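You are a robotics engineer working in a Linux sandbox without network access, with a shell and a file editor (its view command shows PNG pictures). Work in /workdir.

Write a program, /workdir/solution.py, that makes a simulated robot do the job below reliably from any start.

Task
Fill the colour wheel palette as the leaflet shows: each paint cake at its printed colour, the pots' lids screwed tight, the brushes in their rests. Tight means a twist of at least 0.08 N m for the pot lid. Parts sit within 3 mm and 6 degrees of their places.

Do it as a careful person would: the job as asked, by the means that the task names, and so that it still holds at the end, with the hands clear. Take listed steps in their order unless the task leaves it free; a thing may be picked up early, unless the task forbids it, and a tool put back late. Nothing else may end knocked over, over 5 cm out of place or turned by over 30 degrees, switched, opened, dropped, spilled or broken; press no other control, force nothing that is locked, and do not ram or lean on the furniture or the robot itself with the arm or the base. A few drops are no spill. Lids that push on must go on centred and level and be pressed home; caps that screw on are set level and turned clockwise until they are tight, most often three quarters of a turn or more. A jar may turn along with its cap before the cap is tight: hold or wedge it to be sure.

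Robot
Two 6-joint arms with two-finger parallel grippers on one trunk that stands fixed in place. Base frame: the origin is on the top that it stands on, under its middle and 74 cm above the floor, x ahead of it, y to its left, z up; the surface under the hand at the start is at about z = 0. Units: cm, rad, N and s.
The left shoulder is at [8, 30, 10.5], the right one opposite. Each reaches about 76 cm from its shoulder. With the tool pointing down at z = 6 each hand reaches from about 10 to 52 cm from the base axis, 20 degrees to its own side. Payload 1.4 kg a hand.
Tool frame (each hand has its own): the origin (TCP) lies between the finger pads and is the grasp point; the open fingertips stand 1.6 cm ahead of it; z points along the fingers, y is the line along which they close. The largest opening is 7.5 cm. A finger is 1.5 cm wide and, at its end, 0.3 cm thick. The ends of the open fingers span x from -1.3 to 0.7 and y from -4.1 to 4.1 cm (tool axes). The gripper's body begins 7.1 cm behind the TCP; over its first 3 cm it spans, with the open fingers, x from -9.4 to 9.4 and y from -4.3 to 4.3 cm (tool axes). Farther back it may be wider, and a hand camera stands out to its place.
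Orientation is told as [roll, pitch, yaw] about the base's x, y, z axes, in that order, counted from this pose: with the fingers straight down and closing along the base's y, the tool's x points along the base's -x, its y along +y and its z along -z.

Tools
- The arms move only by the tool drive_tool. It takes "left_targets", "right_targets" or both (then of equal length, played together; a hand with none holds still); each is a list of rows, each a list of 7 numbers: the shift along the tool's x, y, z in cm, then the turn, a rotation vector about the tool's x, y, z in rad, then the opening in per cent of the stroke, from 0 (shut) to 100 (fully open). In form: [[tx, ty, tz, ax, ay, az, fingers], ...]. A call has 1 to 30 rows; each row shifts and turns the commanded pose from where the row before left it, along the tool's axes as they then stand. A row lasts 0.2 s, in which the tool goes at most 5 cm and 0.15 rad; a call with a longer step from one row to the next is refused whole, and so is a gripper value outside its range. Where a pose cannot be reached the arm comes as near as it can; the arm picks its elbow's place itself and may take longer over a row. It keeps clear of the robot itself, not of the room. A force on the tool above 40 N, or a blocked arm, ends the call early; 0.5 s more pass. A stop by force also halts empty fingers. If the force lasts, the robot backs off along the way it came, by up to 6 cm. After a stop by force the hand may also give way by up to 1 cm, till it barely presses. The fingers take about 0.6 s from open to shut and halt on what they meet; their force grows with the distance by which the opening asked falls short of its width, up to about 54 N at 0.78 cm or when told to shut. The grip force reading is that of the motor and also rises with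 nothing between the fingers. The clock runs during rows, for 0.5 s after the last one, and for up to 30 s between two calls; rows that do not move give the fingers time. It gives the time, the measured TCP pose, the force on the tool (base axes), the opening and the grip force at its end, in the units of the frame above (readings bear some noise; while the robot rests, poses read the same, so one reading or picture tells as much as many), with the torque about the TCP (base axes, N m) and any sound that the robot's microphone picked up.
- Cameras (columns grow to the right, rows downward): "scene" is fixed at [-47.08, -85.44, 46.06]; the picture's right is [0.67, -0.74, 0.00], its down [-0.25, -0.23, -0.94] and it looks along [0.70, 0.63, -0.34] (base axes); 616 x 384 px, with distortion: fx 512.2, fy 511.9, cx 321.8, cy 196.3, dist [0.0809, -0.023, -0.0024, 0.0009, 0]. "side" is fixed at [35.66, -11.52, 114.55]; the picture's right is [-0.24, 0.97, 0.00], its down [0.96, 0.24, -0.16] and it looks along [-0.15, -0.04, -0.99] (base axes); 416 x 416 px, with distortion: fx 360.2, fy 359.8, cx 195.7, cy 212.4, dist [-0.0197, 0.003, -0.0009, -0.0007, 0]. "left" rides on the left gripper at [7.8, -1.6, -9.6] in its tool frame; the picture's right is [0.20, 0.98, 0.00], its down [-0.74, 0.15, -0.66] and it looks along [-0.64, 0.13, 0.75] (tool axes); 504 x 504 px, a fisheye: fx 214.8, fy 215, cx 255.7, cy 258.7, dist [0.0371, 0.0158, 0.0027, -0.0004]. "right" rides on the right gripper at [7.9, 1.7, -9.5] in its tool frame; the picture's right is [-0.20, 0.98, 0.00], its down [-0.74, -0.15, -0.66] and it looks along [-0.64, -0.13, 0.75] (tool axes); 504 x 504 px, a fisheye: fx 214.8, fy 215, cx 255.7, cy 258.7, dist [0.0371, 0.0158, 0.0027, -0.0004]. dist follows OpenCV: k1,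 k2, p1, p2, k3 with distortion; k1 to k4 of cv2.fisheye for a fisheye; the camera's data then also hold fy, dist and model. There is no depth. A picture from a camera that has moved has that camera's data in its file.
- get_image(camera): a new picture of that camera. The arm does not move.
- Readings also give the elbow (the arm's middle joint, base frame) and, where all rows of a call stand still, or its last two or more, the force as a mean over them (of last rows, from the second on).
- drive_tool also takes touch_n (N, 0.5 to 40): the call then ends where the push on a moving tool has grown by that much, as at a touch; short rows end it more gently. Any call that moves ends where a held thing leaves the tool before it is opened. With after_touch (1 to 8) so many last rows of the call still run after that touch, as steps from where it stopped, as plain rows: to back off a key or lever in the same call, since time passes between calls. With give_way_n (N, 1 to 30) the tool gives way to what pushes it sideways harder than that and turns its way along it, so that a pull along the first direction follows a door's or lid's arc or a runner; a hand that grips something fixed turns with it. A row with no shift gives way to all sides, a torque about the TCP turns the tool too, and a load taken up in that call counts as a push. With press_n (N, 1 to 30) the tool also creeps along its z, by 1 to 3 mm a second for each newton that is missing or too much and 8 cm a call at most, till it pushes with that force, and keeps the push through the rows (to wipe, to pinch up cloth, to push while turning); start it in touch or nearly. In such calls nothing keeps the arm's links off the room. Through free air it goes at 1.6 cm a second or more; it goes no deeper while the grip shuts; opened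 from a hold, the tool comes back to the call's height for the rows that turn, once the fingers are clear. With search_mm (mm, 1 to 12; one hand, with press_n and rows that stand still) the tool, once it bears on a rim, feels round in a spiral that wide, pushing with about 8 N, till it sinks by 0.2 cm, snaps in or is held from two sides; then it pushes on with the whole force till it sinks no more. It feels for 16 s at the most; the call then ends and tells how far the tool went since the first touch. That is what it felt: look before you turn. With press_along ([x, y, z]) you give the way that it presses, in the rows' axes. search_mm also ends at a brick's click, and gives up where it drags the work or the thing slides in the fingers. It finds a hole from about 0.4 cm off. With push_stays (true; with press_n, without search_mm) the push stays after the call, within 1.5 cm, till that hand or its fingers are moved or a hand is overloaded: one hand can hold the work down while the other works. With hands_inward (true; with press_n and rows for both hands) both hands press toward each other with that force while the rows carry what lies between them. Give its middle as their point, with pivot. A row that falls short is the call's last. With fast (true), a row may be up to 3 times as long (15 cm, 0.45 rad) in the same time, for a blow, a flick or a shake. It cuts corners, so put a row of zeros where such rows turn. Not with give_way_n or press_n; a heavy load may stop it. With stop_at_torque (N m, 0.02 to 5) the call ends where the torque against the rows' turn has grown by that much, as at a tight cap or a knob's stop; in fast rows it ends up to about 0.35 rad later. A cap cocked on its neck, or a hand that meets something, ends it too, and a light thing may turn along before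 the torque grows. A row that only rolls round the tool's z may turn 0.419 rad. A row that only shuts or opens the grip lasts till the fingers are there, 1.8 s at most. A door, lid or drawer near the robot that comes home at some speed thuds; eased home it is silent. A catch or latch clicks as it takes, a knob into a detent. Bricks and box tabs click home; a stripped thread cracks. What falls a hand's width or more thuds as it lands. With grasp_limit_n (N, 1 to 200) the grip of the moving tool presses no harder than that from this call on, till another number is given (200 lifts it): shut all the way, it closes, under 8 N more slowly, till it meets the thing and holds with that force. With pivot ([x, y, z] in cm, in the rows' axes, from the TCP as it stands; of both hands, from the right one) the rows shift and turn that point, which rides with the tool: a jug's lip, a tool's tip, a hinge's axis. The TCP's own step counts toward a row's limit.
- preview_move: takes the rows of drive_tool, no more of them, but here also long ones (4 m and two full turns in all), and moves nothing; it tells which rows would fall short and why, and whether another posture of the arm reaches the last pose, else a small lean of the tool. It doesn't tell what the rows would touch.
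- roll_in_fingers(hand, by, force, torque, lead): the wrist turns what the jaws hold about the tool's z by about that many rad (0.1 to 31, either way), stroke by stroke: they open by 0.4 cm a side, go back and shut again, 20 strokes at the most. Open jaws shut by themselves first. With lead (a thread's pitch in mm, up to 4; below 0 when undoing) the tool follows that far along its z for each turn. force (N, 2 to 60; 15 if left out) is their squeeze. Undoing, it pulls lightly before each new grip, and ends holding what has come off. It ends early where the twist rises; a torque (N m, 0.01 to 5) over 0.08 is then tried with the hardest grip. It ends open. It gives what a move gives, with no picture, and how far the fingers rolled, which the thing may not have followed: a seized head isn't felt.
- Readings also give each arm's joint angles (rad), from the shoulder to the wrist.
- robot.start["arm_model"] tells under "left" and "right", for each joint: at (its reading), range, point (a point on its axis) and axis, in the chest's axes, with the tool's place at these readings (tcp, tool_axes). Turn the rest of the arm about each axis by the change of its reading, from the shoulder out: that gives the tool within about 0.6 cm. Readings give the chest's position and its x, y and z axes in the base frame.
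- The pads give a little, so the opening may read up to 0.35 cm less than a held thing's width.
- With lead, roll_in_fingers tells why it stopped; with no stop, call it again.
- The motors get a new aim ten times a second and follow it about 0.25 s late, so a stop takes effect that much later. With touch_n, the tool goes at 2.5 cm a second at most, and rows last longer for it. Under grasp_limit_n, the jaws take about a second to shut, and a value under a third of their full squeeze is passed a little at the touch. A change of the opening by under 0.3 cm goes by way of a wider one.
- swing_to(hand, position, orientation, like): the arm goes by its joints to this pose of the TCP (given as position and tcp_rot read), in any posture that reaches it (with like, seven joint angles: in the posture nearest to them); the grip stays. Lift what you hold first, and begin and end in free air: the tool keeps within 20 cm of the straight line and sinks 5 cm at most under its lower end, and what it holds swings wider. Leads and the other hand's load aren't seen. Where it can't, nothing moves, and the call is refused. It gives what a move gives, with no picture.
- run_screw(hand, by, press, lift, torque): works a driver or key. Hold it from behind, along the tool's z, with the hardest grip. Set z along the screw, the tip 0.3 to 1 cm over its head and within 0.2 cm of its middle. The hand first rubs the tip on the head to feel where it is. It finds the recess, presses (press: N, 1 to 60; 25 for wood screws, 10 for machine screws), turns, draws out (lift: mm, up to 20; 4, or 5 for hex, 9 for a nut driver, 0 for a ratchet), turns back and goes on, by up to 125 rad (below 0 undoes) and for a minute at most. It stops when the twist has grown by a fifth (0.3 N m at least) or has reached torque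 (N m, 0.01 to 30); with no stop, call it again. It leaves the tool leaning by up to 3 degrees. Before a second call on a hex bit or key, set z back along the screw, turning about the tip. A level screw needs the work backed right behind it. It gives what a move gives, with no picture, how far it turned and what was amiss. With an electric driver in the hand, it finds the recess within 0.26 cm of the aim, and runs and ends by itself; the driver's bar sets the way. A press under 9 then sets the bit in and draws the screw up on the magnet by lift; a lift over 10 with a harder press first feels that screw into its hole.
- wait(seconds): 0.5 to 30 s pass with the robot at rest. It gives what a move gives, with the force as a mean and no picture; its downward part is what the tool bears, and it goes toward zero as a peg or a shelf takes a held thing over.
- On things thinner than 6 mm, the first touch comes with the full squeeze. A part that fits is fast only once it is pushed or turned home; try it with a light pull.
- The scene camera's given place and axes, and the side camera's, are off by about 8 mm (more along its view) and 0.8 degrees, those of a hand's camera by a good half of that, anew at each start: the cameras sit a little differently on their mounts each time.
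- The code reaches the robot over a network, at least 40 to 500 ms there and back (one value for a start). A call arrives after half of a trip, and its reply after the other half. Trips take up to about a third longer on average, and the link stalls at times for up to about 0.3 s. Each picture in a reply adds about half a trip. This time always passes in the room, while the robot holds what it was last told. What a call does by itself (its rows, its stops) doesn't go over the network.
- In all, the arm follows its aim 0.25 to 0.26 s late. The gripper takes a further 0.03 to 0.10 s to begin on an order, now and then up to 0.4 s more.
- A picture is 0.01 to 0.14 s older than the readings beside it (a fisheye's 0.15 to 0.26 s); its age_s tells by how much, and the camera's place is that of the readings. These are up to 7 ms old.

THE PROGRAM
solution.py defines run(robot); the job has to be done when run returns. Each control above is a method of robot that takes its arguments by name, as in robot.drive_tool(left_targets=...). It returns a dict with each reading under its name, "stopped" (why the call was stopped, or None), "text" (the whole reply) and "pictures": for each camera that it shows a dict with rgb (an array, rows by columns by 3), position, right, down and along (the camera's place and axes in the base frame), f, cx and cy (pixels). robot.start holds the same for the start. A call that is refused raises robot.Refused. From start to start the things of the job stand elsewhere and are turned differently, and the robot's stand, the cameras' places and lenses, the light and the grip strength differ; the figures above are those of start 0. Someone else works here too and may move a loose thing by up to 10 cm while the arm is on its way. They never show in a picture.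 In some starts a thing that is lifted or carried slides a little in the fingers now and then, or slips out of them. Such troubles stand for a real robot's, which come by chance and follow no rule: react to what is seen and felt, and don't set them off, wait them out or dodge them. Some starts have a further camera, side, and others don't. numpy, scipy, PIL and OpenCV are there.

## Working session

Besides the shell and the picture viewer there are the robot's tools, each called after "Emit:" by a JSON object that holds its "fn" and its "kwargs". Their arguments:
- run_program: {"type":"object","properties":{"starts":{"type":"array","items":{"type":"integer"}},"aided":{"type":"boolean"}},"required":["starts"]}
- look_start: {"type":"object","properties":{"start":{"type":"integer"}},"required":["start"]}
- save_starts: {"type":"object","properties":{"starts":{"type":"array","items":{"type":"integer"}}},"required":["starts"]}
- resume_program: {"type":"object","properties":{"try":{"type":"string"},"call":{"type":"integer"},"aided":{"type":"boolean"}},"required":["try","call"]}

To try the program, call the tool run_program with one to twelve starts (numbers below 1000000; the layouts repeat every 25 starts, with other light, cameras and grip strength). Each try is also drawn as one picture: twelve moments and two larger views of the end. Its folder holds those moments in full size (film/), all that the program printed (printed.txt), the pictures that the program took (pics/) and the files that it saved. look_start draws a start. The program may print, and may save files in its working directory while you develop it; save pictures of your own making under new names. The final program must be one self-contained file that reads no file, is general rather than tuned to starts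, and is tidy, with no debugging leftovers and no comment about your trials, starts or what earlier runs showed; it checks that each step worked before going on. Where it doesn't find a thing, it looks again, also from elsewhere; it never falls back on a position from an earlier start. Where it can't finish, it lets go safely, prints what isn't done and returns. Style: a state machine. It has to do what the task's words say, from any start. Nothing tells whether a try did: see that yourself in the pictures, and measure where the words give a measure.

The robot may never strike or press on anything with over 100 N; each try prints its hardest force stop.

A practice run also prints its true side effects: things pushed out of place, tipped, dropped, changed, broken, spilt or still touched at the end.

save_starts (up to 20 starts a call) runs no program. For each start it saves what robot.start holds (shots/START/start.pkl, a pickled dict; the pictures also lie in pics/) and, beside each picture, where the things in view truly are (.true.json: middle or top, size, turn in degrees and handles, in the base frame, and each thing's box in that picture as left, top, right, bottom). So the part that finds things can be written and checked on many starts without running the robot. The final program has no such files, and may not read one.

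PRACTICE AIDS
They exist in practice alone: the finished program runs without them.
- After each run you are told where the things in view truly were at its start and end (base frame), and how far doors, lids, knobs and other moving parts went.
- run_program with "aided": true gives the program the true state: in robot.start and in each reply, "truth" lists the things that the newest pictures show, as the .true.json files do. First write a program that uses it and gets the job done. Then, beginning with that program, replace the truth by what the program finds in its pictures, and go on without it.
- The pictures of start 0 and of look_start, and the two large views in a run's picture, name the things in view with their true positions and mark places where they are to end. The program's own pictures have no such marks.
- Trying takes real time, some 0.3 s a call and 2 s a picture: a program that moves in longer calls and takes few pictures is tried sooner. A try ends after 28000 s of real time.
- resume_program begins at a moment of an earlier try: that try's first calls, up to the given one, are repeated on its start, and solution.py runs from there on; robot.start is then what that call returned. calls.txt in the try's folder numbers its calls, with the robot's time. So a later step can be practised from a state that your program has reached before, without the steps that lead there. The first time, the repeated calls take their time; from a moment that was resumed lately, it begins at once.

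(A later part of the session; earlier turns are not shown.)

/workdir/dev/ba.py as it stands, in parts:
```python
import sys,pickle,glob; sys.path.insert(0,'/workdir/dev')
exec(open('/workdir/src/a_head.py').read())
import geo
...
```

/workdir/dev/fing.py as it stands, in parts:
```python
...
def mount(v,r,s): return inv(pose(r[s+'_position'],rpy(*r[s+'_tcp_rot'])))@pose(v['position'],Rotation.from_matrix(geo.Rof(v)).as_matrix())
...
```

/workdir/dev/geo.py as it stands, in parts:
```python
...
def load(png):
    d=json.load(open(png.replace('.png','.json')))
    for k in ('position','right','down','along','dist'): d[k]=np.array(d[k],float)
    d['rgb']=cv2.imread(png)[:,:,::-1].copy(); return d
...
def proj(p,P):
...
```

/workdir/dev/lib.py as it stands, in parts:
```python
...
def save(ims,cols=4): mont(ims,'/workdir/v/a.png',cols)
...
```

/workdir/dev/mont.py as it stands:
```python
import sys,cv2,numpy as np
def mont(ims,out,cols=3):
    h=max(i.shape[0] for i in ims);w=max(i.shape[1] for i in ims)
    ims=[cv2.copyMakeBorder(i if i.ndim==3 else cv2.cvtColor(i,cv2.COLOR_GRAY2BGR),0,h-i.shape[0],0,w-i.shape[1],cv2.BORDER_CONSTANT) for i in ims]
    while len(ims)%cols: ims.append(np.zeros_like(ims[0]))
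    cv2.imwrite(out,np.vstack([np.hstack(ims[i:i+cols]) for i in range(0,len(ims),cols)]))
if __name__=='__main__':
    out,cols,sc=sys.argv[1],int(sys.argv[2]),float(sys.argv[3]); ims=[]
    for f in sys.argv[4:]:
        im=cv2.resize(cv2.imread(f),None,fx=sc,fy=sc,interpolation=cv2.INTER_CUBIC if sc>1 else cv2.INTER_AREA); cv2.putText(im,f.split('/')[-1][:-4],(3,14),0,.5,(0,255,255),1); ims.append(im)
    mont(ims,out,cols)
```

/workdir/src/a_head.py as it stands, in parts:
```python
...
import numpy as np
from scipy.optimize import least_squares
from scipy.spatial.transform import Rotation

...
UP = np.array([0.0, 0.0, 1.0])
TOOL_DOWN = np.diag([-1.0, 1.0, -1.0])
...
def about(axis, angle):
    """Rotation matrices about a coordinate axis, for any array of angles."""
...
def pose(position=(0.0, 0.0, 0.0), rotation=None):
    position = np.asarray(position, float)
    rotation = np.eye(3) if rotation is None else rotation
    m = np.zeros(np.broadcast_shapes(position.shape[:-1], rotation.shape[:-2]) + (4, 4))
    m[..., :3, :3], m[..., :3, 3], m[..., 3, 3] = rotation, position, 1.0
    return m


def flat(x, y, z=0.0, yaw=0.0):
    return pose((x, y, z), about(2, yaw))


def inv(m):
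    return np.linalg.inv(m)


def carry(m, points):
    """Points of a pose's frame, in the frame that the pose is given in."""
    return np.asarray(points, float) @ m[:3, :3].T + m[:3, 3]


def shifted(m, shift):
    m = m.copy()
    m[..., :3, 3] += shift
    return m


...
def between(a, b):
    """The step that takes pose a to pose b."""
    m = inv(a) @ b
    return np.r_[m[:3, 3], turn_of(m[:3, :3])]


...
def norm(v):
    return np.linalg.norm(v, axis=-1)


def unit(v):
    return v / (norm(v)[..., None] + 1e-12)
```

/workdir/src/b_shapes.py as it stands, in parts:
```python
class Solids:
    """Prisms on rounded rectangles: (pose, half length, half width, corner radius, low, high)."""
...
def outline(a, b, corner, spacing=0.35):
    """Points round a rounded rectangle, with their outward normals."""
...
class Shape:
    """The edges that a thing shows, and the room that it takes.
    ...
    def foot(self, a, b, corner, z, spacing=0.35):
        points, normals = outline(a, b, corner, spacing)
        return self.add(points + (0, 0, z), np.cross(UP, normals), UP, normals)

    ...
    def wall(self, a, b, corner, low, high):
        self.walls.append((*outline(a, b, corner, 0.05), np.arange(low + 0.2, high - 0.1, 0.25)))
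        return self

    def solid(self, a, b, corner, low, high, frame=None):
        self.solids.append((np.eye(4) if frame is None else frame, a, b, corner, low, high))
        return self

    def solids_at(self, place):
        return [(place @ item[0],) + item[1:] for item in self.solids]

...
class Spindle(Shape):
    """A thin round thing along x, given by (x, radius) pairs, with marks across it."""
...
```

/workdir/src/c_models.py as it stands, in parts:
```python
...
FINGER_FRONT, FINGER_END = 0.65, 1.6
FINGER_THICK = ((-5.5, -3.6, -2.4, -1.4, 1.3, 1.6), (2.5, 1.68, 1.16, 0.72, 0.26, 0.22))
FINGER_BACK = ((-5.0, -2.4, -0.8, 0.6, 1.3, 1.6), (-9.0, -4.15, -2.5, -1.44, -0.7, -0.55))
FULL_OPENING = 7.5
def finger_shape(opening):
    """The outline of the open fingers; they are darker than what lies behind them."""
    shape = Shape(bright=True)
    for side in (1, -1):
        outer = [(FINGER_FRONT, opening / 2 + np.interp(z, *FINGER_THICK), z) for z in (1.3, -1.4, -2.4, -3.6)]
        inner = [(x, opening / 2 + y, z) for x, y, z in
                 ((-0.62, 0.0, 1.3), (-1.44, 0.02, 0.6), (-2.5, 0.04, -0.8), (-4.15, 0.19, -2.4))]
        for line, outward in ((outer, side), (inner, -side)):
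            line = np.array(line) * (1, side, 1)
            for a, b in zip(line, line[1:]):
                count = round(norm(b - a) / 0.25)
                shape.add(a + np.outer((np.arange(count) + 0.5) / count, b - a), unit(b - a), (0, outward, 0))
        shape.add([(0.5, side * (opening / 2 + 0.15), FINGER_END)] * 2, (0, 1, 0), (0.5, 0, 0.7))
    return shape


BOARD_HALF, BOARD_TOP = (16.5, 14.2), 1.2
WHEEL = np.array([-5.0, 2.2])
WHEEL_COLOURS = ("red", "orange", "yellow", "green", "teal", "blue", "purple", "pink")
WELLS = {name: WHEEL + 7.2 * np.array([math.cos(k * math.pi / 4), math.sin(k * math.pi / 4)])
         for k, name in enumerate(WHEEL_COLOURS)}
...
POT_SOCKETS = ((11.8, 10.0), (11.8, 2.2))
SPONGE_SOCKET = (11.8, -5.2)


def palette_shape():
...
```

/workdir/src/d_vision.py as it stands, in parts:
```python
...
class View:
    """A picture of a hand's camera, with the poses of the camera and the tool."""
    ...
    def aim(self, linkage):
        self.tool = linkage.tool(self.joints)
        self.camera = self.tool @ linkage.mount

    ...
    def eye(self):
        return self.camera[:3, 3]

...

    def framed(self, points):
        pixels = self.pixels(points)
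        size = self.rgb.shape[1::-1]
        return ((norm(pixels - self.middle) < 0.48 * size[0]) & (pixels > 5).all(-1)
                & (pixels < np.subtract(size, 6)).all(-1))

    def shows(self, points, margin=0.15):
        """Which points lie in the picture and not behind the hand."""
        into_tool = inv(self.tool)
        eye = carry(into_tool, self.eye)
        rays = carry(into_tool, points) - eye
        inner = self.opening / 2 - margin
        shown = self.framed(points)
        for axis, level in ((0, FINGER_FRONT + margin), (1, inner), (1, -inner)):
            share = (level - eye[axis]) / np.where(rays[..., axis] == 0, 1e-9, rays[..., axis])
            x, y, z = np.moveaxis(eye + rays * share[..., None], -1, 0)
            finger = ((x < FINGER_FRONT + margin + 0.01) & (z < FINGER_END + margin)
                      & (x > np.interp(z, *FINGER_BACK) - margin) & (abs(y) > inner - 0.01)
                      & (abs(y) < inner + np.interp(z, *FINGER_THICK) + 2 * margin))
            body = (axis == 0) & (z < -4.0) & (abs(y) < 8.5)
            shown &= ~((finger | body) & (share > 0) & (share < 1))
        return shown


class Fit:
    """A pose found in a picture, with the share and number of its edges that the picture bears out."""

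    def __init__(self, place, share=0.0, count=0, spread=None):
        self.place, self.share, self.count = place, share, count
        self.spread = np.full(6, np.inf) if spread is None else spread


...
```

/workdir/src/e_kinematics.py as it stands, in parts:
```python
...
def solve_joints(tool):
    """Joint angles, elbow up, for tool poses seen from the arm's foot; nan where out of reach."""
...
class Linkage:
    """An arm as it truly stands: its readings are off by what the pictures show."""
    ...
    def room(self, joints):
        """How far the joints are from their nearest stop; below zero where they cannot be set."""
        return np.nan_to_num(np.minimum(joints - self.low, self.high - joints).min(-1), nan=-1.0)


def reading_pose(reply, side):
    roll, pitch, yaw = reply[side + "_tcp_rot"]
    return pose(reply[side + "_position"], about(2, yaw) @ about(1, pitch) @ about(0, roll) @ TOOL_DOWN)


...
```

View /workdir/v/a.png

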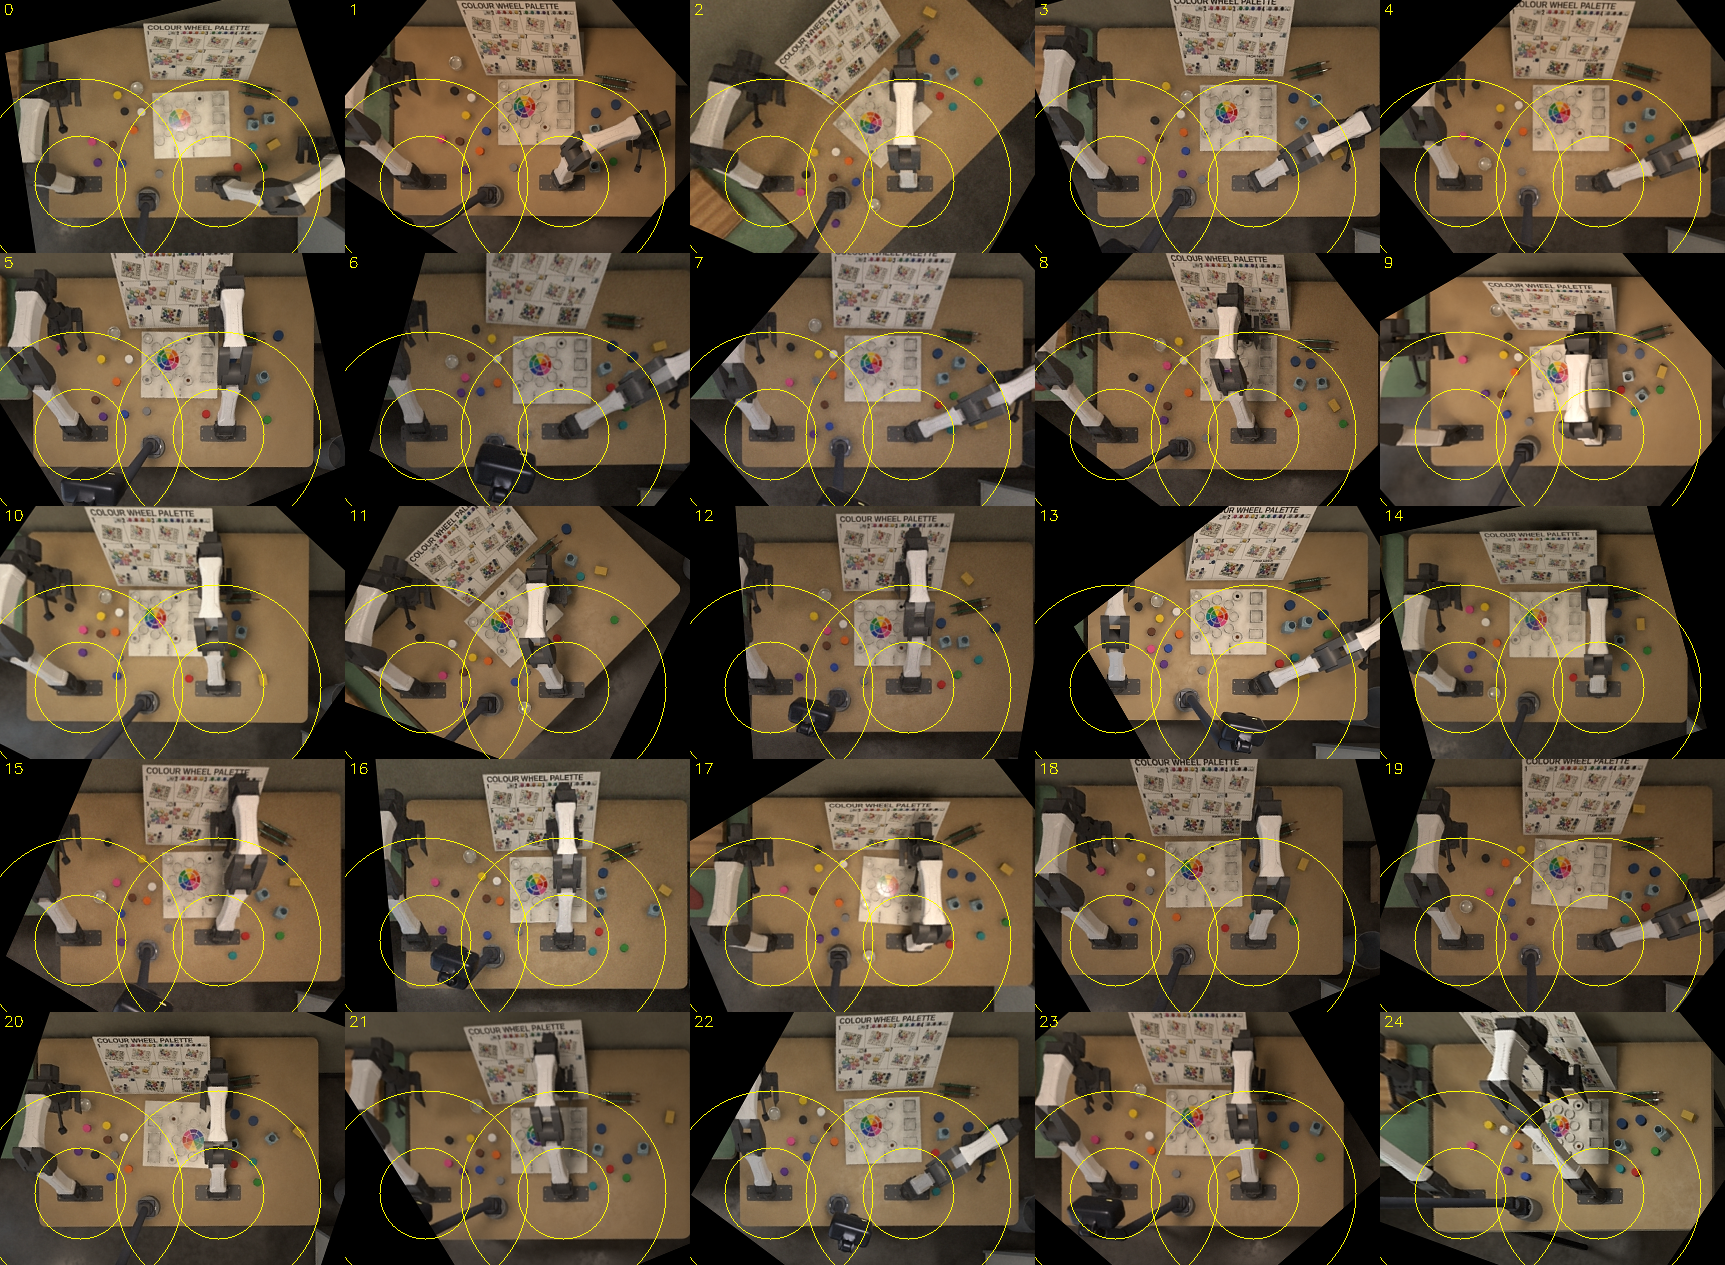

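```bash
cd /workdir; python - <<'E'
import pickle,numpy as np
L=pickle.load(open('runs/005_start0/log.pkl','rb'))
for n,kw,r in L[1:]:
    if n=='drive_tool':
        s='right' if 'right_targets' in kw else 'left';print((kw[s+'_targets'][-1][-1],r[s+'_opening']),end='')
print();print(L[1][2]['text'])
E
cat > dev/h3.py <<'E'
from lib import *
ims=[]
for i in (0,1,3,6,13,20):
    p=geo.load(f'/workdir/shots/{i}/pics/000_scene.png');im=p['rgb'][...,::-1].copy();im=(255*(im/255)**.6).astype('u1');im=cv2.resize(im,None,fx=1.3,fy=1.3,interpolation=cv2.INTER_CUBIC)
    S=Solids([(flat(-1.5,0),5,5,5,0,5),(flat(-1.5,0),3.5,3.5,3.5,0,9),(pose((-1.5,0,8),about(1,-.3)),1.8,1.8,1.8,0,50)]+[x for y in(30,-30) for x in[(flat(6,y),3.6,10,.5,0,1),(flat(6,y),4.5,4.5,4.5,0,7)]])
    for T,a,b,c,lo,hi in S.items:
        P=outline(a,b,c,1.)[0]
        for z in np.linspace(lo,hi,2 if hi<20 else 6):
            for u in geo.proj(p,carry(T,P+z*UP)): cv2.circle(im,tuple((u*1.3).round().astype(int).tolist()),1,(0,0,255),-1)
    ims.append(im)
save(ims,2)
E
cd dev; python h3.py
```

```text
(100.0, 7.49)(100, 7.49)(70, 5.31)(50, 3.81)(25, 1.89)(0, 0.0)(100, 7.46)(100, 7.46)(70, 5.25)(50, 3.78)(25, 1.86)(0, 0.0)(100, 7.49)(100, 7.49)(70, 5.31)(50, 3.81)(25, 1.89)(25.0, 1.89)(25.0, 1.89)(25.0, 1.89)(25.0, 1.89)(25.0, 1.89)(25.0, 1.89)(25.0, 1.89)(25.0, 1.89)(25.0, 1.89)(25.0, 1.89)(25.0, 1.89)(25.0, 1.89)(25.0, 1.89)(25.0, 1.89)(25.0, 1.89)(25.0, 1.89)(25.0, 1.89)(25.0, 1.89)(25.0, 1.89)(25.0, 1.89)(25.0, 1.89)(25.0, 1.89)(25.0, 1.89)(25.0, 1.89)(25.0, 1.89)(25.0, 1.89)(25.0, 1.89)(25.0, 1.89)(25.0, 1.89)(25.0, 1.89)(25.0, 1.89)(25.0, 1.89)(25.0, 1.89)(25.0, 1.89)(25.0, 1.89)(25.0, 1.89)(25.0, 1.89)(25.0, 1.89)(100.0, 7.49)(100, 7.49)(70, 5.31)(50, 3.81)(25, 1.89)(0, 0.0)(100, 7.49)
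time_s: 2.5
left_position: [39.74, 29.41, 11.46]
left_tcp_rot: [-0.012, 0.012, 0.005]
left_wrist_force: [-0.8, -0.9, 0.2]
left_ft_torque: [0.01, 0.03, -0.02]
left_opening: 7.49
left_gripper_force: 0.0
left_joint angles: [0.01, 0.438, 0.0, 1.332, 1.382, 1.559, 0.014]
left_elbow: [19.19, 29.9, 34.4]
right_position: [31.13, -31.77, 11.85]
right_tcp_rot: [0.012, -0.082, -0.04]
right_wrist_force: [-3.2, 0.2, -2.2]
right_ft_torque: [-0.01, 0.07, 0.07]
right_opening: 7.49
right_gripper_force: 0.2
right_joint angles: [-0.075, 0.016, 0.0, 1.824, 1.22, 1.557, -0.035]
right_elbow: [8.41, -30.2, 36.9]
right joints allow a turn about the tool's z of: [2.094, -2.094]
chest position: [-0.0, 0.01, 10.5]
chest axes: [[1.0, 0.0, 0.0], [0.0, 1.0, 0.0], [0.0, 0.0, 1.0]]
```

View /workdir/v/a.png

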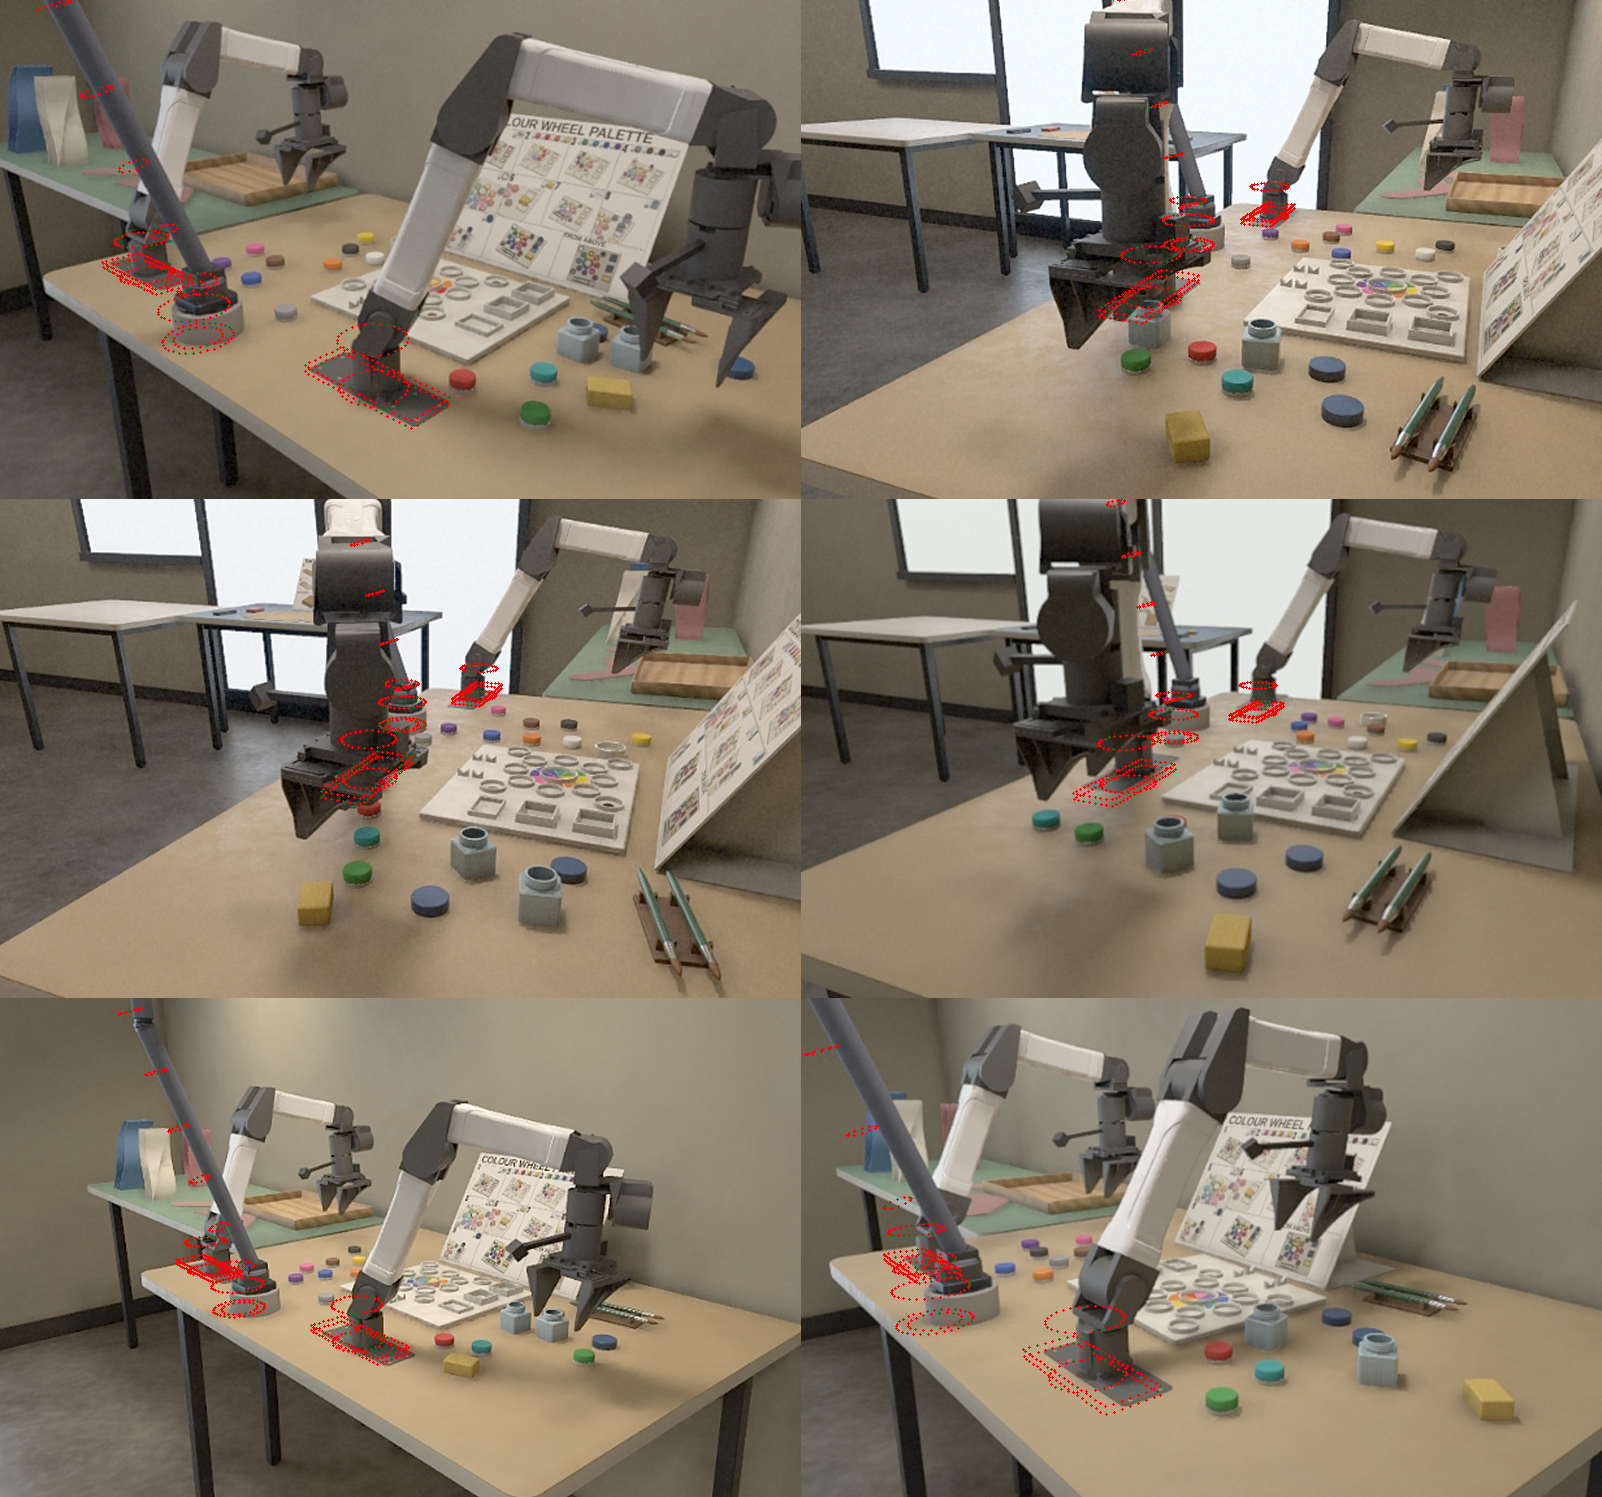

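```bash
cd /workdir; python - <<'E'
s=open('src/c_models.py').read()
s=s.replace('''SPONGE_SOCKET = (11.8, -5.2)
''','''SPONGE_SOCKET = (11.8, -5.2)
BRUSH_RESTS = ((-3.5, -10.05), (-3.5, -12.55))
''').replace('''    return shape


PALETTE = palette_shape()
''','''    shape.solid(*BOARD_HALF, 0.0, 0.0, BOARD_TOP)
    for well in WELLS.values():
        shape.solid(2.17, 2.17, 2.17, BOARD_TOP, BOARD_TOP + 0.7, flat(*well))
    shape.solid(3.1, 3.1, 3.1, BOARD_TOP, BOARD_TOP + 0.7, flat(*WHEEL))
    for socket in POT_SOCKETS:
        shape.solid(2.6, 2.6, 0.0, BOARD_TOP, BOARD_TOP + 1.4, flat(*socket))
    shape.solid(3.0, 2.1, 0.0, BOARD_TOP, BOARD_TOP + 0.8, flat(*SPONGE_SOCKET))
    for (x, y), end in itertools.product(BRUSH_RESTS, (-4.0, 4.0)):
        shape.solid(0.3, 0.95, 0.0, BOARD_TOP, BOARD_TOP + 1.2, flat(x + end, y))
    return shape


def leaflet_shape():
    """The leaning sheet: its foot runs along x, and it leans back toward y."""
    shape = Shape(bright=True)
    sheet = pose((0, 0, 0.2), about(0, math.radians(58))) @ flat(0, 14.85)
    points, normals = outline(21.0, 14.85, 0.05, 0.6)
    normals = normals @ sheet[:3, :3].T
    shape.add(carry(sheet, points), np.cross(sheet[:3, 2], normals), -normals)
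    return shape.solid(21.3, 15.2, 0.0, -1.0, 0.3, sheet).solid(21.3, 9.0, 0.0, 0.0, 0.5, flat(0, 9.0))


def block(a, b, corner, height):
    shape = Shape().top(a, b, corner, height, spacing=0.25).foot(a, b, corner, 0.0, 0.25)
    return shape.wall(a, b, corner, 0.0, height).solid(a, b, corner, 0.0, height)


def cake_shape():
    shape = Shape().top(1.7, 1.7, 1.7, 1.8, spacing=0.2).foot(1.72, 1.72, 1.72, 0.55, 0.25)
    return shape.wall(1.7, 1.7, 1.7, 0.55, 1.8).solid(1.75, 1.75, 1.75, 0.0, 1.8)


def pot_shape():
    shape = block(2.2, 2.2, 0.5, 3.6).top(1.73, 1.73, 1.73, 4.97, spacing=0.25)
    shape.top(1.38, 1.38, 1.38, 4.97, side=-1, spacing=0.25)
    return shape.wall(1.75, 1.75, 1.75, 3.6, 5.0).solid(1.75, 1.75, 1.75, 3.6, 5.0)


def brush_shape():
    """A brush about its middle, with the bristles toward x."""
    profile = ((-9.0, 0.2), (-7.0, 0.42), (-5.0, 0.5), (5.2, 0.5), (7.4, 0.36), (8.0, 0.4), (9.0, 0.02))
    shape = Spindle(profile, ((5.2, -1), (7.4, 1), (-9.0, 1)))
    return shape.solid(0.5, 0.5, 0.5, -9.0, 9.0, pose(rotation=about(1, math.pi / 2)))


PALETTE, LEAFLET = palette_shape(), leaflet_shape()
BRUSH_STAND = Shape().solid(5.0, 3.2, 0.0, 0.0, 0.4)
BRUSH_STAND.solid(0.3, 2.6, 0.0, 0.0, 1.7, flat(4.0, 0)).solid(0.3, 2.6, 0.0, 0.0, 1.7, flat(-4.0, 0))
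STAND_HEIGHT, STAND_SPACING = 1.5, 3.15


class Kind:
    """A kind of part: its shape, the turns that leave it as it is, and the ways to hold it."""

    def __init__(self, name, shape, turns, width, tips, rim, ways=(0.0,), axis=2):
        self.name, self.shape, self.width, self.tips, self.rim, self.ways = name, shape, width, tips, rim, ways
        self.turns = pose(rotation=about(axis, turns))
        self.round = axis == 2 and len(turns) > 4
        frame, a, b, corner, low, high = shape.solids[0]
        ring = outline(a, b, corner, 0.9)[0]
        levels = np.linspace(low, high, max(2, round((high - low) / 1.5)))
        self.hull = carry(frame, np.concatenate([ring + z * UP for z in levels]))
        self.middle = self.hull.mean(0)

    def grip(self, pitch, way):
        """The tool's pose in the part's frame, with the fingers' lowest corner at its set height."""
        corner = 0.0 if pitch == 0 else FINGER_FRONT * abs(math.sin(pitch))
        fingers = pose((self.tips + corner) * UP, about(2, way) @ about(1, -pitch) @ TOOL_DOWN)
        along = min(0.45 * math.tan(pitch), 0.6)
        return flat(0, 0, 0, way) @ flat(along, 0, 0, -way) @ fingers @ flat(0, 0, -FINGER_END)


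ALL_ROUND = np.radians(np.arange(0, 360, 10))
CAKE = Kind("cake", cake_shape(), ALL_ROUND, 3.4, 0.85, 0.7)
DISH = Kind("dish", block(2.7, 2.7, 2.7, 2.0).top(2.38, 2.38, 2.38, 2.0, side=-1, spacing=0.25),
            ALL_ROUND, 5.4, 0.9, 0.7)
SPONGE = Kind("sponge", block(2.55, 1.7, 0.2, 2.15), (0.0, math.pi), 3.4, 1.0, 0.8, (0.0, math.pi / 2))
POT = Kind("pot", pot_shape(), np.radians((0, 90, 180, 270)), 4.4, 1.9, 1.4)
LID = Kind("lid", block(2.07, 2.07, 2.07, 1.5), ALL_ROUND, 4.15, 0.35, 0.6)
BRUSH = Kind("brush", brush_shape(), np.radians(np.arange(-45, 46, 5)), 1.0, -0.5, 0.7, (0.0, math.pi), axis=0)
''')
open('src/c_models.py','w').write(s)

s=open('src/d_vision.py').read()
a=s.index('    def framed(');b=s.index('class Fit:')
s=s[:a]+'''    def framed(self, points):
        return in_frame(self.camera, points)

    def shows(self, points, margin=0.15):
        """Which points lie in the picture and not behind the hand."""
        into_tool = inv(self.tool)
        return self.framed(points) & past_hand(carry(into_tool, self.eye), carry(into_tool, points),
                                               self.opening, margin)


def in_frame(camera, points):
    return unit(points - camera[:3, 3]) @ camera[:3, 2] > math.cos(1.05)


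def past_hand(eye, points, opening, margin):
    """Which points the hand leaves in sight; all is given in the tool's frame."""
    rays, inner = points - eye, opening / 2 - margin
    shown = np.ones(points.shape[:-1], bool)
    for axis, level in ((0, FINGER_FRONT + margin), (1, inner), (1, -inner)):
        share = (level - eye[axis]) / np.where(rays[..., axis] == 0, 1e-9, rays[..., axis])
        x, y, z = np.moveaxis(eye + rays * share[..., None], -1, 0)
        finger = ((x < FINGER_FRONT + margin + 0.01) & (z < FINGER_END + margin)
                  & (x > np.interp(z, *FINGER_BACK) - margin) & (abs(y) > inner - 0.01)
                  & (abs(y) < inner + np.interp(z, *FINGER_THICK) + 2 * margin))
        body = (axis == 0) & (z < -4.0) & (abs(y) < 8.5)
        shown &= ~((finger | body) & (share > 0) & (share < 1))
    return shown


'''+s[b:]
open('src/d_vision.py','w').write(s)
s=open('src/a_head.py').read()
s=s.replace('''from scipy.optimize import least_squares
''','''from scipy.optimize import least_squares, linear_sum_assignment
from scipy.sparse.csgraph import dijkstra
''').replace('''    return np.asarray(points, float) @ m[:3, :3].T + m[:3, 3]
''','''    moved = np.asarray(points, float) @ np.swapaxes(m[..., :3, :3], -1, -2)
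    return moved + (m[:3, 3] if m.ndim == 2 else m[..., None, :3, 3])
''')
open('src/a_head.py','w').write(s)
E
cat > src/f_paths.py <<'E'


# ------------------------------------------------------------------ keeping clear

class Setback(Exception):
    """A step did not go as it should."""


FIXTURES = [(np.eye(4), 5.8, 5.8, 5.8, 0.0, 4.5), (np.eye(4), 4.5, 4.5, 4.5, 0.0, 9.5),
            (pose(8.0 * UP, about(1, -0.3)), 2.4, 2.4, 2.4, 0.0, 70.0)]
FIXTURES += [item for y in (-30.0, 30.0) for item in ((flat(6.0, y), 3.7, 10.0, 0.0, 0.0, 0.3),
                                                      (flat(6.0, y), 4.6, 4.6, 4.6, 0.0, 13.0))]


def finger_balls(opening):
    balls = []
    for z in (1.47, 1.1, 0.6, 0.0, -0.8, -1.7, -2.8, -4.0, -5.4):
        radius, back = np.interp(z, *FINGER_THICK) / 2, np.interp(z, *FINGER_BACK)
        count = math.ceil((FINGER_FRONT - back) / max(0.55, 3.2 * radius)) + 1
        balls += [(x, side * (opening / 2 + radius), z, radius) for side in (1, -1)
                  for x in np.linspace(back + radius, FINGER_FRONT - radius, count)]
    return np.array(balls)


class Body:
    """An arm as balls (x, y, z, radius) that ride on its links, with what it holds."""

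    UPPER = np.array([(0, 0, z, radius) for z, radius in ((13, 4.3), (17.5, 4.5), (22, 5.2), (26.4, 5.8))])
    FORE = np.array([(0, 0, z, 4.4) for z in (6, 11, 16, 21, 25.2)])
    WRIST = np.array([(-5.0, 0, 7.3, 4.0), (-7.5, 0, 7.3, 4.0), (0, 0, 4.0, 4.0)])
    RAIL = [(x, y, -7.4, 2.3) for x in (-7.6, -4.4, -1.0) for y in (-2.6, 0.0, 2.6)]
    BARREL = [(-4.4, 0, z, 3.7) for z in (-10.5, -13.5, -16.7)]

    def __init__(self, linkage, opening, load=None):
        self.linkage = linkage
        aside = linkage.lens[1, 3]
        camera = [(8.4, aside * 1.05, -10.3, 1.9), (5.0, aside * 0.8, -11.0, 1.3), (1.8, aside * 0.5, -11.4, 1.5)]
        held = np.zeros((0, 4)) if load is None else np.c_[load, np.zeros(len(load))]
        self.groups = (self.UPPER, self.FORE, self.WRIST,
                       np.concatenate([self.RAIL, self.BARREL, camera, finger_balls(opening), held]))
        self.radii = np.concatenate([group[:, 3] for group in self.groups])

    def centres(self, joints):
        frames = self.linkage.frames(joints)
        return np.concatenate([carry(f, group[:, :3]) for f, group in zip(frames, self.groups)], -2)

    def solids(self, joints):
        """The arm as a few upright cans, for the other arm to keep clear of."""
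        big = self.radii > 1.0
        return [(pose(centre), radius, radius, radius, -radius, radius)
                for centre, radius in zip(self.centres(joints)[big], self.radii[big])]

    def clearance(self, joints, solids):
        """The least gap to the solids, the table and the arm's own upper link."""
        centres = self.centres(joints)
        gaps = np.minimum(solids.gap(centres, 10.0), centres[..., 2]) - self.radii
        hand = len(self.UPPER) + len(self.FORE) + len(self.WRIST)
        local = carry(inv(self.linkage.frames(joints)[0]), centres[..., hand:, :])
        local[..., 2] -= np.clip(local[..., 2], 0.0, UPPER_ARM)
        return np.minimum(gaps.min(-1), (norm(local) - 4.2 - self.radii[hand:]).min(-1))


JOINT_WEIGHTS = np.array([35.0, 35.0, 30.0, 18.0, 14.0, 7.0])
JOINT_MARGIN = 0.05


def moved_joints(linkage, joints, shift):
    """Joints for a shift of the tool; where the wrist is at its stop, the tool leans instead."""
    found = linkage.joints(shifted(linkage.tool(joints), shift))
    return np.clip(found, linkage.low + JOINT_MARGIN, linkage.high - JOINT_MARGIN)


def waypoints(linkage, joints, other):
    """Postures above a posture and drawn in from it, also swung round to another one's side."""
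    outward = (linkage.tool(joints)[:3, 3] - linkage.base[:3, 3]) * (1, 1, 0)
    radius, found = norm(outward), []
    for rise, limits in ((2, (0, 99)), (4, (0, 99)), (7, (0, 99)), (3, (0, radius - 4)), (6, (0, radius - 9)),
                         (5, (24, 32)), (9, (24, 32)), (8, (18, 21)), (12, (18, 21))):
        change = np.clip(radius, *limits) - radius
        via = moved_joints(linkage, joints, unit(outward) * change + rise * UP)
        found += [via, np.r_[other[0], via[1:]]]
    return [via for via in found if linkage.room(via) > 0]


def find_route(body, start, goal, solids, margin=1.8):
    """The shortest clear way through a few waypoints, as a list of joint angles."""
    linkage = body.linkage
    nodes = np.array([start, goal] + waypoints(linkage, start, goal) + waypoints(linkage, goal, start))
    ends, end_gaps = linkage.tool(nodes[:2])[:, :3, 3], body.clearance(nodes[:2], solids)

    def clear(joints):
        away = norm(linkage.tool(joints)[:, None, :3, 3] - ends)
        return body.clearance(joints, solids) > np.minimum((end_gaps - 0.25 + 0.2 * away).min(1), margin)

    nodes = nodes[clear(nodes)]
    costs = norm((nodes[:, None] - nodes) * JOINT_WEIGHTS) + 4.0
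    checked = set()
    while True:
        lengths, before = dijkstra(costs, indices=0, return_predecessors=True)
        if not np.isfinite(lengths[1]):
            raise Setback("no clear way for the arm")
        order = [1]
        while order[0]:
            order.insert(0, before[order[0]])
        for a, b in zip(order, order[1:]):
            if (a, b) not in checked:
                if not clear(np.linspace(nodes[a], nodes[b], int(costs[a, b] / 1.5) + 3)).all():
                    costs[a, b] = costs[b, a] = np.inf
                    break
                checked.add((a, b))
        else:
            return list(nodes[order[1:]])
E
cat > src/g_arm.py <<'E'


# ------------------------------------------------------------------ moving an arm

class Arm:
    """Drives one arm by its joints, leading each by as much as its friction holds it back."""

    FRICTION = np.array([0.006, 0.015, 0.018, 0.010, 0.004, 0.009])

    def __init__(self, robot, side):
        self.robot, self.side = robot, side
        self.nominal, self.linkage = Linkage(side), Linkage(side)
        self.fingers = 100.0
        self.part = self.hold = None
        self.read(robot.start)
        self.aim = self.joints.copy()

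    def read(self, reply):
        self.joints = self.nominal.joints(reading_pose(reply, self.side))
        self.opening = reply[self.side + "_opening"]

    @property
    def tool(self):
        return self.linkage.tool(self.joints)

    def body(self):
        load = None if self.part is None else carry(self.hold, self.part.kind.hull)
        return Body(self.linkage, self.opening, load)

    def look(self):
        picture = self.robot.get_image(camera=self.side)["pictures"][self.side]
        return View(picture, self.side, self.linkage, self.joints, self.opening)

    def rows_to(self, aim, pace):
        """Rows that take the command along the joints' straight way to a new aim."""
        poses = self.nominal.tool(np.linspace(self.aim, aim, 9))
        steps = np.array([between(a, b) for a, b in zip(poses, poses[1:])])
        count = max(1, math.ceil(8 * max(norm(steps[:, :3]).max() / pace, norm(steps[:, 3:]).max() / 0.14)))
        poses = self.nominal.tool(np.linspace(self.aim, aim, count + 1))
        self.aim = aim
        return [[*map(float, between(a, b)), self.fingers] for a, b in zip(poses, poses[1:])]

    def still(self, count=1):
        return [[0.0] * 6 + [self.fingers]] * count

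    def drive(self, rows, **options):
        for first in range(0, len(rows), 30):
            reply = self.robot.drive_tool(**{self.side + "_targets": rows[first:first + 30]}, **options)
            self.read(reply)
            if reply["stopped"]:
                self.aim = self.joints.copy()
                raise Setback("the %s arm was stopped: %s" % (self.side, reply["stopped"]))

    def follow(self, path, pace=4.0, pause=False):
        """Go through a list of joint angles."""
        start = here = self.joints
        sense, rows = np.zeros(6), []
        for there in path:
            moving = abs(there - here) > 0.0007
            sense = np.where(moving, np.sign(there - here), sense)
            lead = np.where(moving, sense * self.FRICTION, self.aim - here)
            if abs(here + lead - self.aim).max() > 0.004 and abs(there - here).max() > 0.02:
                rows += self.rows_to(here + lead, 4.5)
            rows += self.rows_to(np.clip(there + lead, self.nominal.low, self.nominal.high), pace)
            rows += self.still(int(pause))
            here = there
        self.drive(rows + self.still(1 - int(pause)))
        went = (abs(self.joints - start) > 0.0007) | (len(path) > 1)
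        self.aim = np.where(sense == 0, self.aim, self.joints + sense * self.FRICTION * np.where(went, 1.0, 0.65))

    def miss(self, goal):
        """How far the fingertips are from where they are at the goal, and the turn that is left."""
        tips = flat(0, 0, FINGER_END)
        now, then = self.tool @ tips, self.linkage.tool(goal) @ tips
        return then[:3, 3] - now[:3, 3], norm(between(now, then)[3:])

    def settle(self, goal, within=0.05, tries=8):
        """Correct the joints till the tool is at the goal."""
        for _ in range(tries):
            shift, angle = self.miss(goal)
            if norm(shift) < within and angle < 0.012:
                break
            self.follow([goal])

    def slide(self, shift, pace=1.0):
        """Shift the tool along a straight line; gives the joints at its end."""
        count = math.ceil(norm(shift) / 1.5)
        path = [moved_joints(self.linkage, self.joints, shift * k / count) for k in range(1, count + 1)]
        path = [joints for joints in path if np.isfinite(joints).all()] or [self.joints]
        self.follow(path, pace)
        return path[-1]

    def travel(self, goal, solids):
        self.follow(find_route(self.body(), self.joints, goal, solids), 4.0 if self.part is None else 3.0, True)

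    def open_to(self, opening):
        self.fingers = float(np.clip(100 * opening / FULL_OPENING, 0, 100))

    def shut(self, force):
        self.fingers = 0.0
        self.drive(self.still(3), grasp_limit_n=force)


def outlooks(side, count=5000):
    """A wide choice of tool poses from which a hand's camera looks down on the table."""
    draw = np.random.default_rng(SIDES[side] + 1).uniform
    swing, radius = draw(-2.4, 2.4, count), draw(12, 56, count)
    rotation = (about(2, swing) @ about(1, math.pi - draw(-0.4, 0.8, count))
                @ about(0, draw(-0.35, 0.35, count)) @ about(2, draw(-1.8, 1.8, count)))
    position = np.c_[radius * np.cos(swing), radius * np.sin(swing), draw(8, 20, count)]
    linkage = Linkage(side)
    joints = solve_joints(pose(position, rotation))
    return joints[linkage.room(joints) > 0.08]


def sharpness(linkage, joints, points):
    """For each posture and point: the cm of table per pixel with which the camera would see it."""
    tools = linkage.tool(joints)
    local = carry(inv(tools), points)
    shown = in_frame(linkage.mount, local) & past_hand(linkage.mount[:3, 3], local, FULL_OPENING, 0.8)
    rays = points - (tools @ linkage.mount)[:, None, :3, 3]
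    far = norm(rays)
    return np.where(shown, far / 215 / np.sqrt(np.maximum(-rays[..., 2] / far, 1e-3)), np.inf)
E
cd dev; python - <<'E'
from lib import *
t=time.time();o=outlooks('right');print(len(o),time.time()-t)
L=Linkage('right');b=Body(L,7.5);print(len(b.radii),len(b.solids(o[0])))
S=Solids(FIXTURES+PALETTE.solids_at(flat(32,-18,0,-1.57))+LEAFLET.solids_at(flat(51,-21,0,-1.57)))
t=time.time();c=b.clearance(o,S);print((c>2).mean(),time.time()-t)
o=o[c>2];t=time.time();n=[]
for k in range(30):
    try:n.append(len(find_route(b,o[k],o[k+50],S)))
    except Setback:n.append(-1)
print(n,(time.time()-t)/30)
for k in (CAKE,BRUSH,POT): print(len(k.hull),k.grip(0,0)[:3,3],k.grip(.5,0)[:3,3],carry(k.grip(.5,0),[[.65,0,1.6],[0,0,1.6]]))
E
```

```text
2905 0.0040051937103271484
105 35
0.7938037865748709 0.06754207611083984
[1, 1, 1, 1, 1, 1, 1, 1, -1, 1, 1, 1, 1, 1, 1, 1, 1, 1, 1, 2, 1, 1, 1, 3, 1, 1, -1, 1, 1, 1] 0.04993189175923665
24 [0.   0.   2.45] [-0.521  0.     2.566] [[-0.325  0.     0.85 ]
 [ 0.246  0.     1.162]]
48 [0.  0.  1.1] [-0.521  0.     1.216] [[-0.325  0.    -0.5  ]
 [ 0.246  0.    -0.188]]
40 [0.  0.  3.5] [-0.521  0.     3.616] [[-0.325  0.     1.9  ]
 [ 0.246  0.     2.212]]
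```

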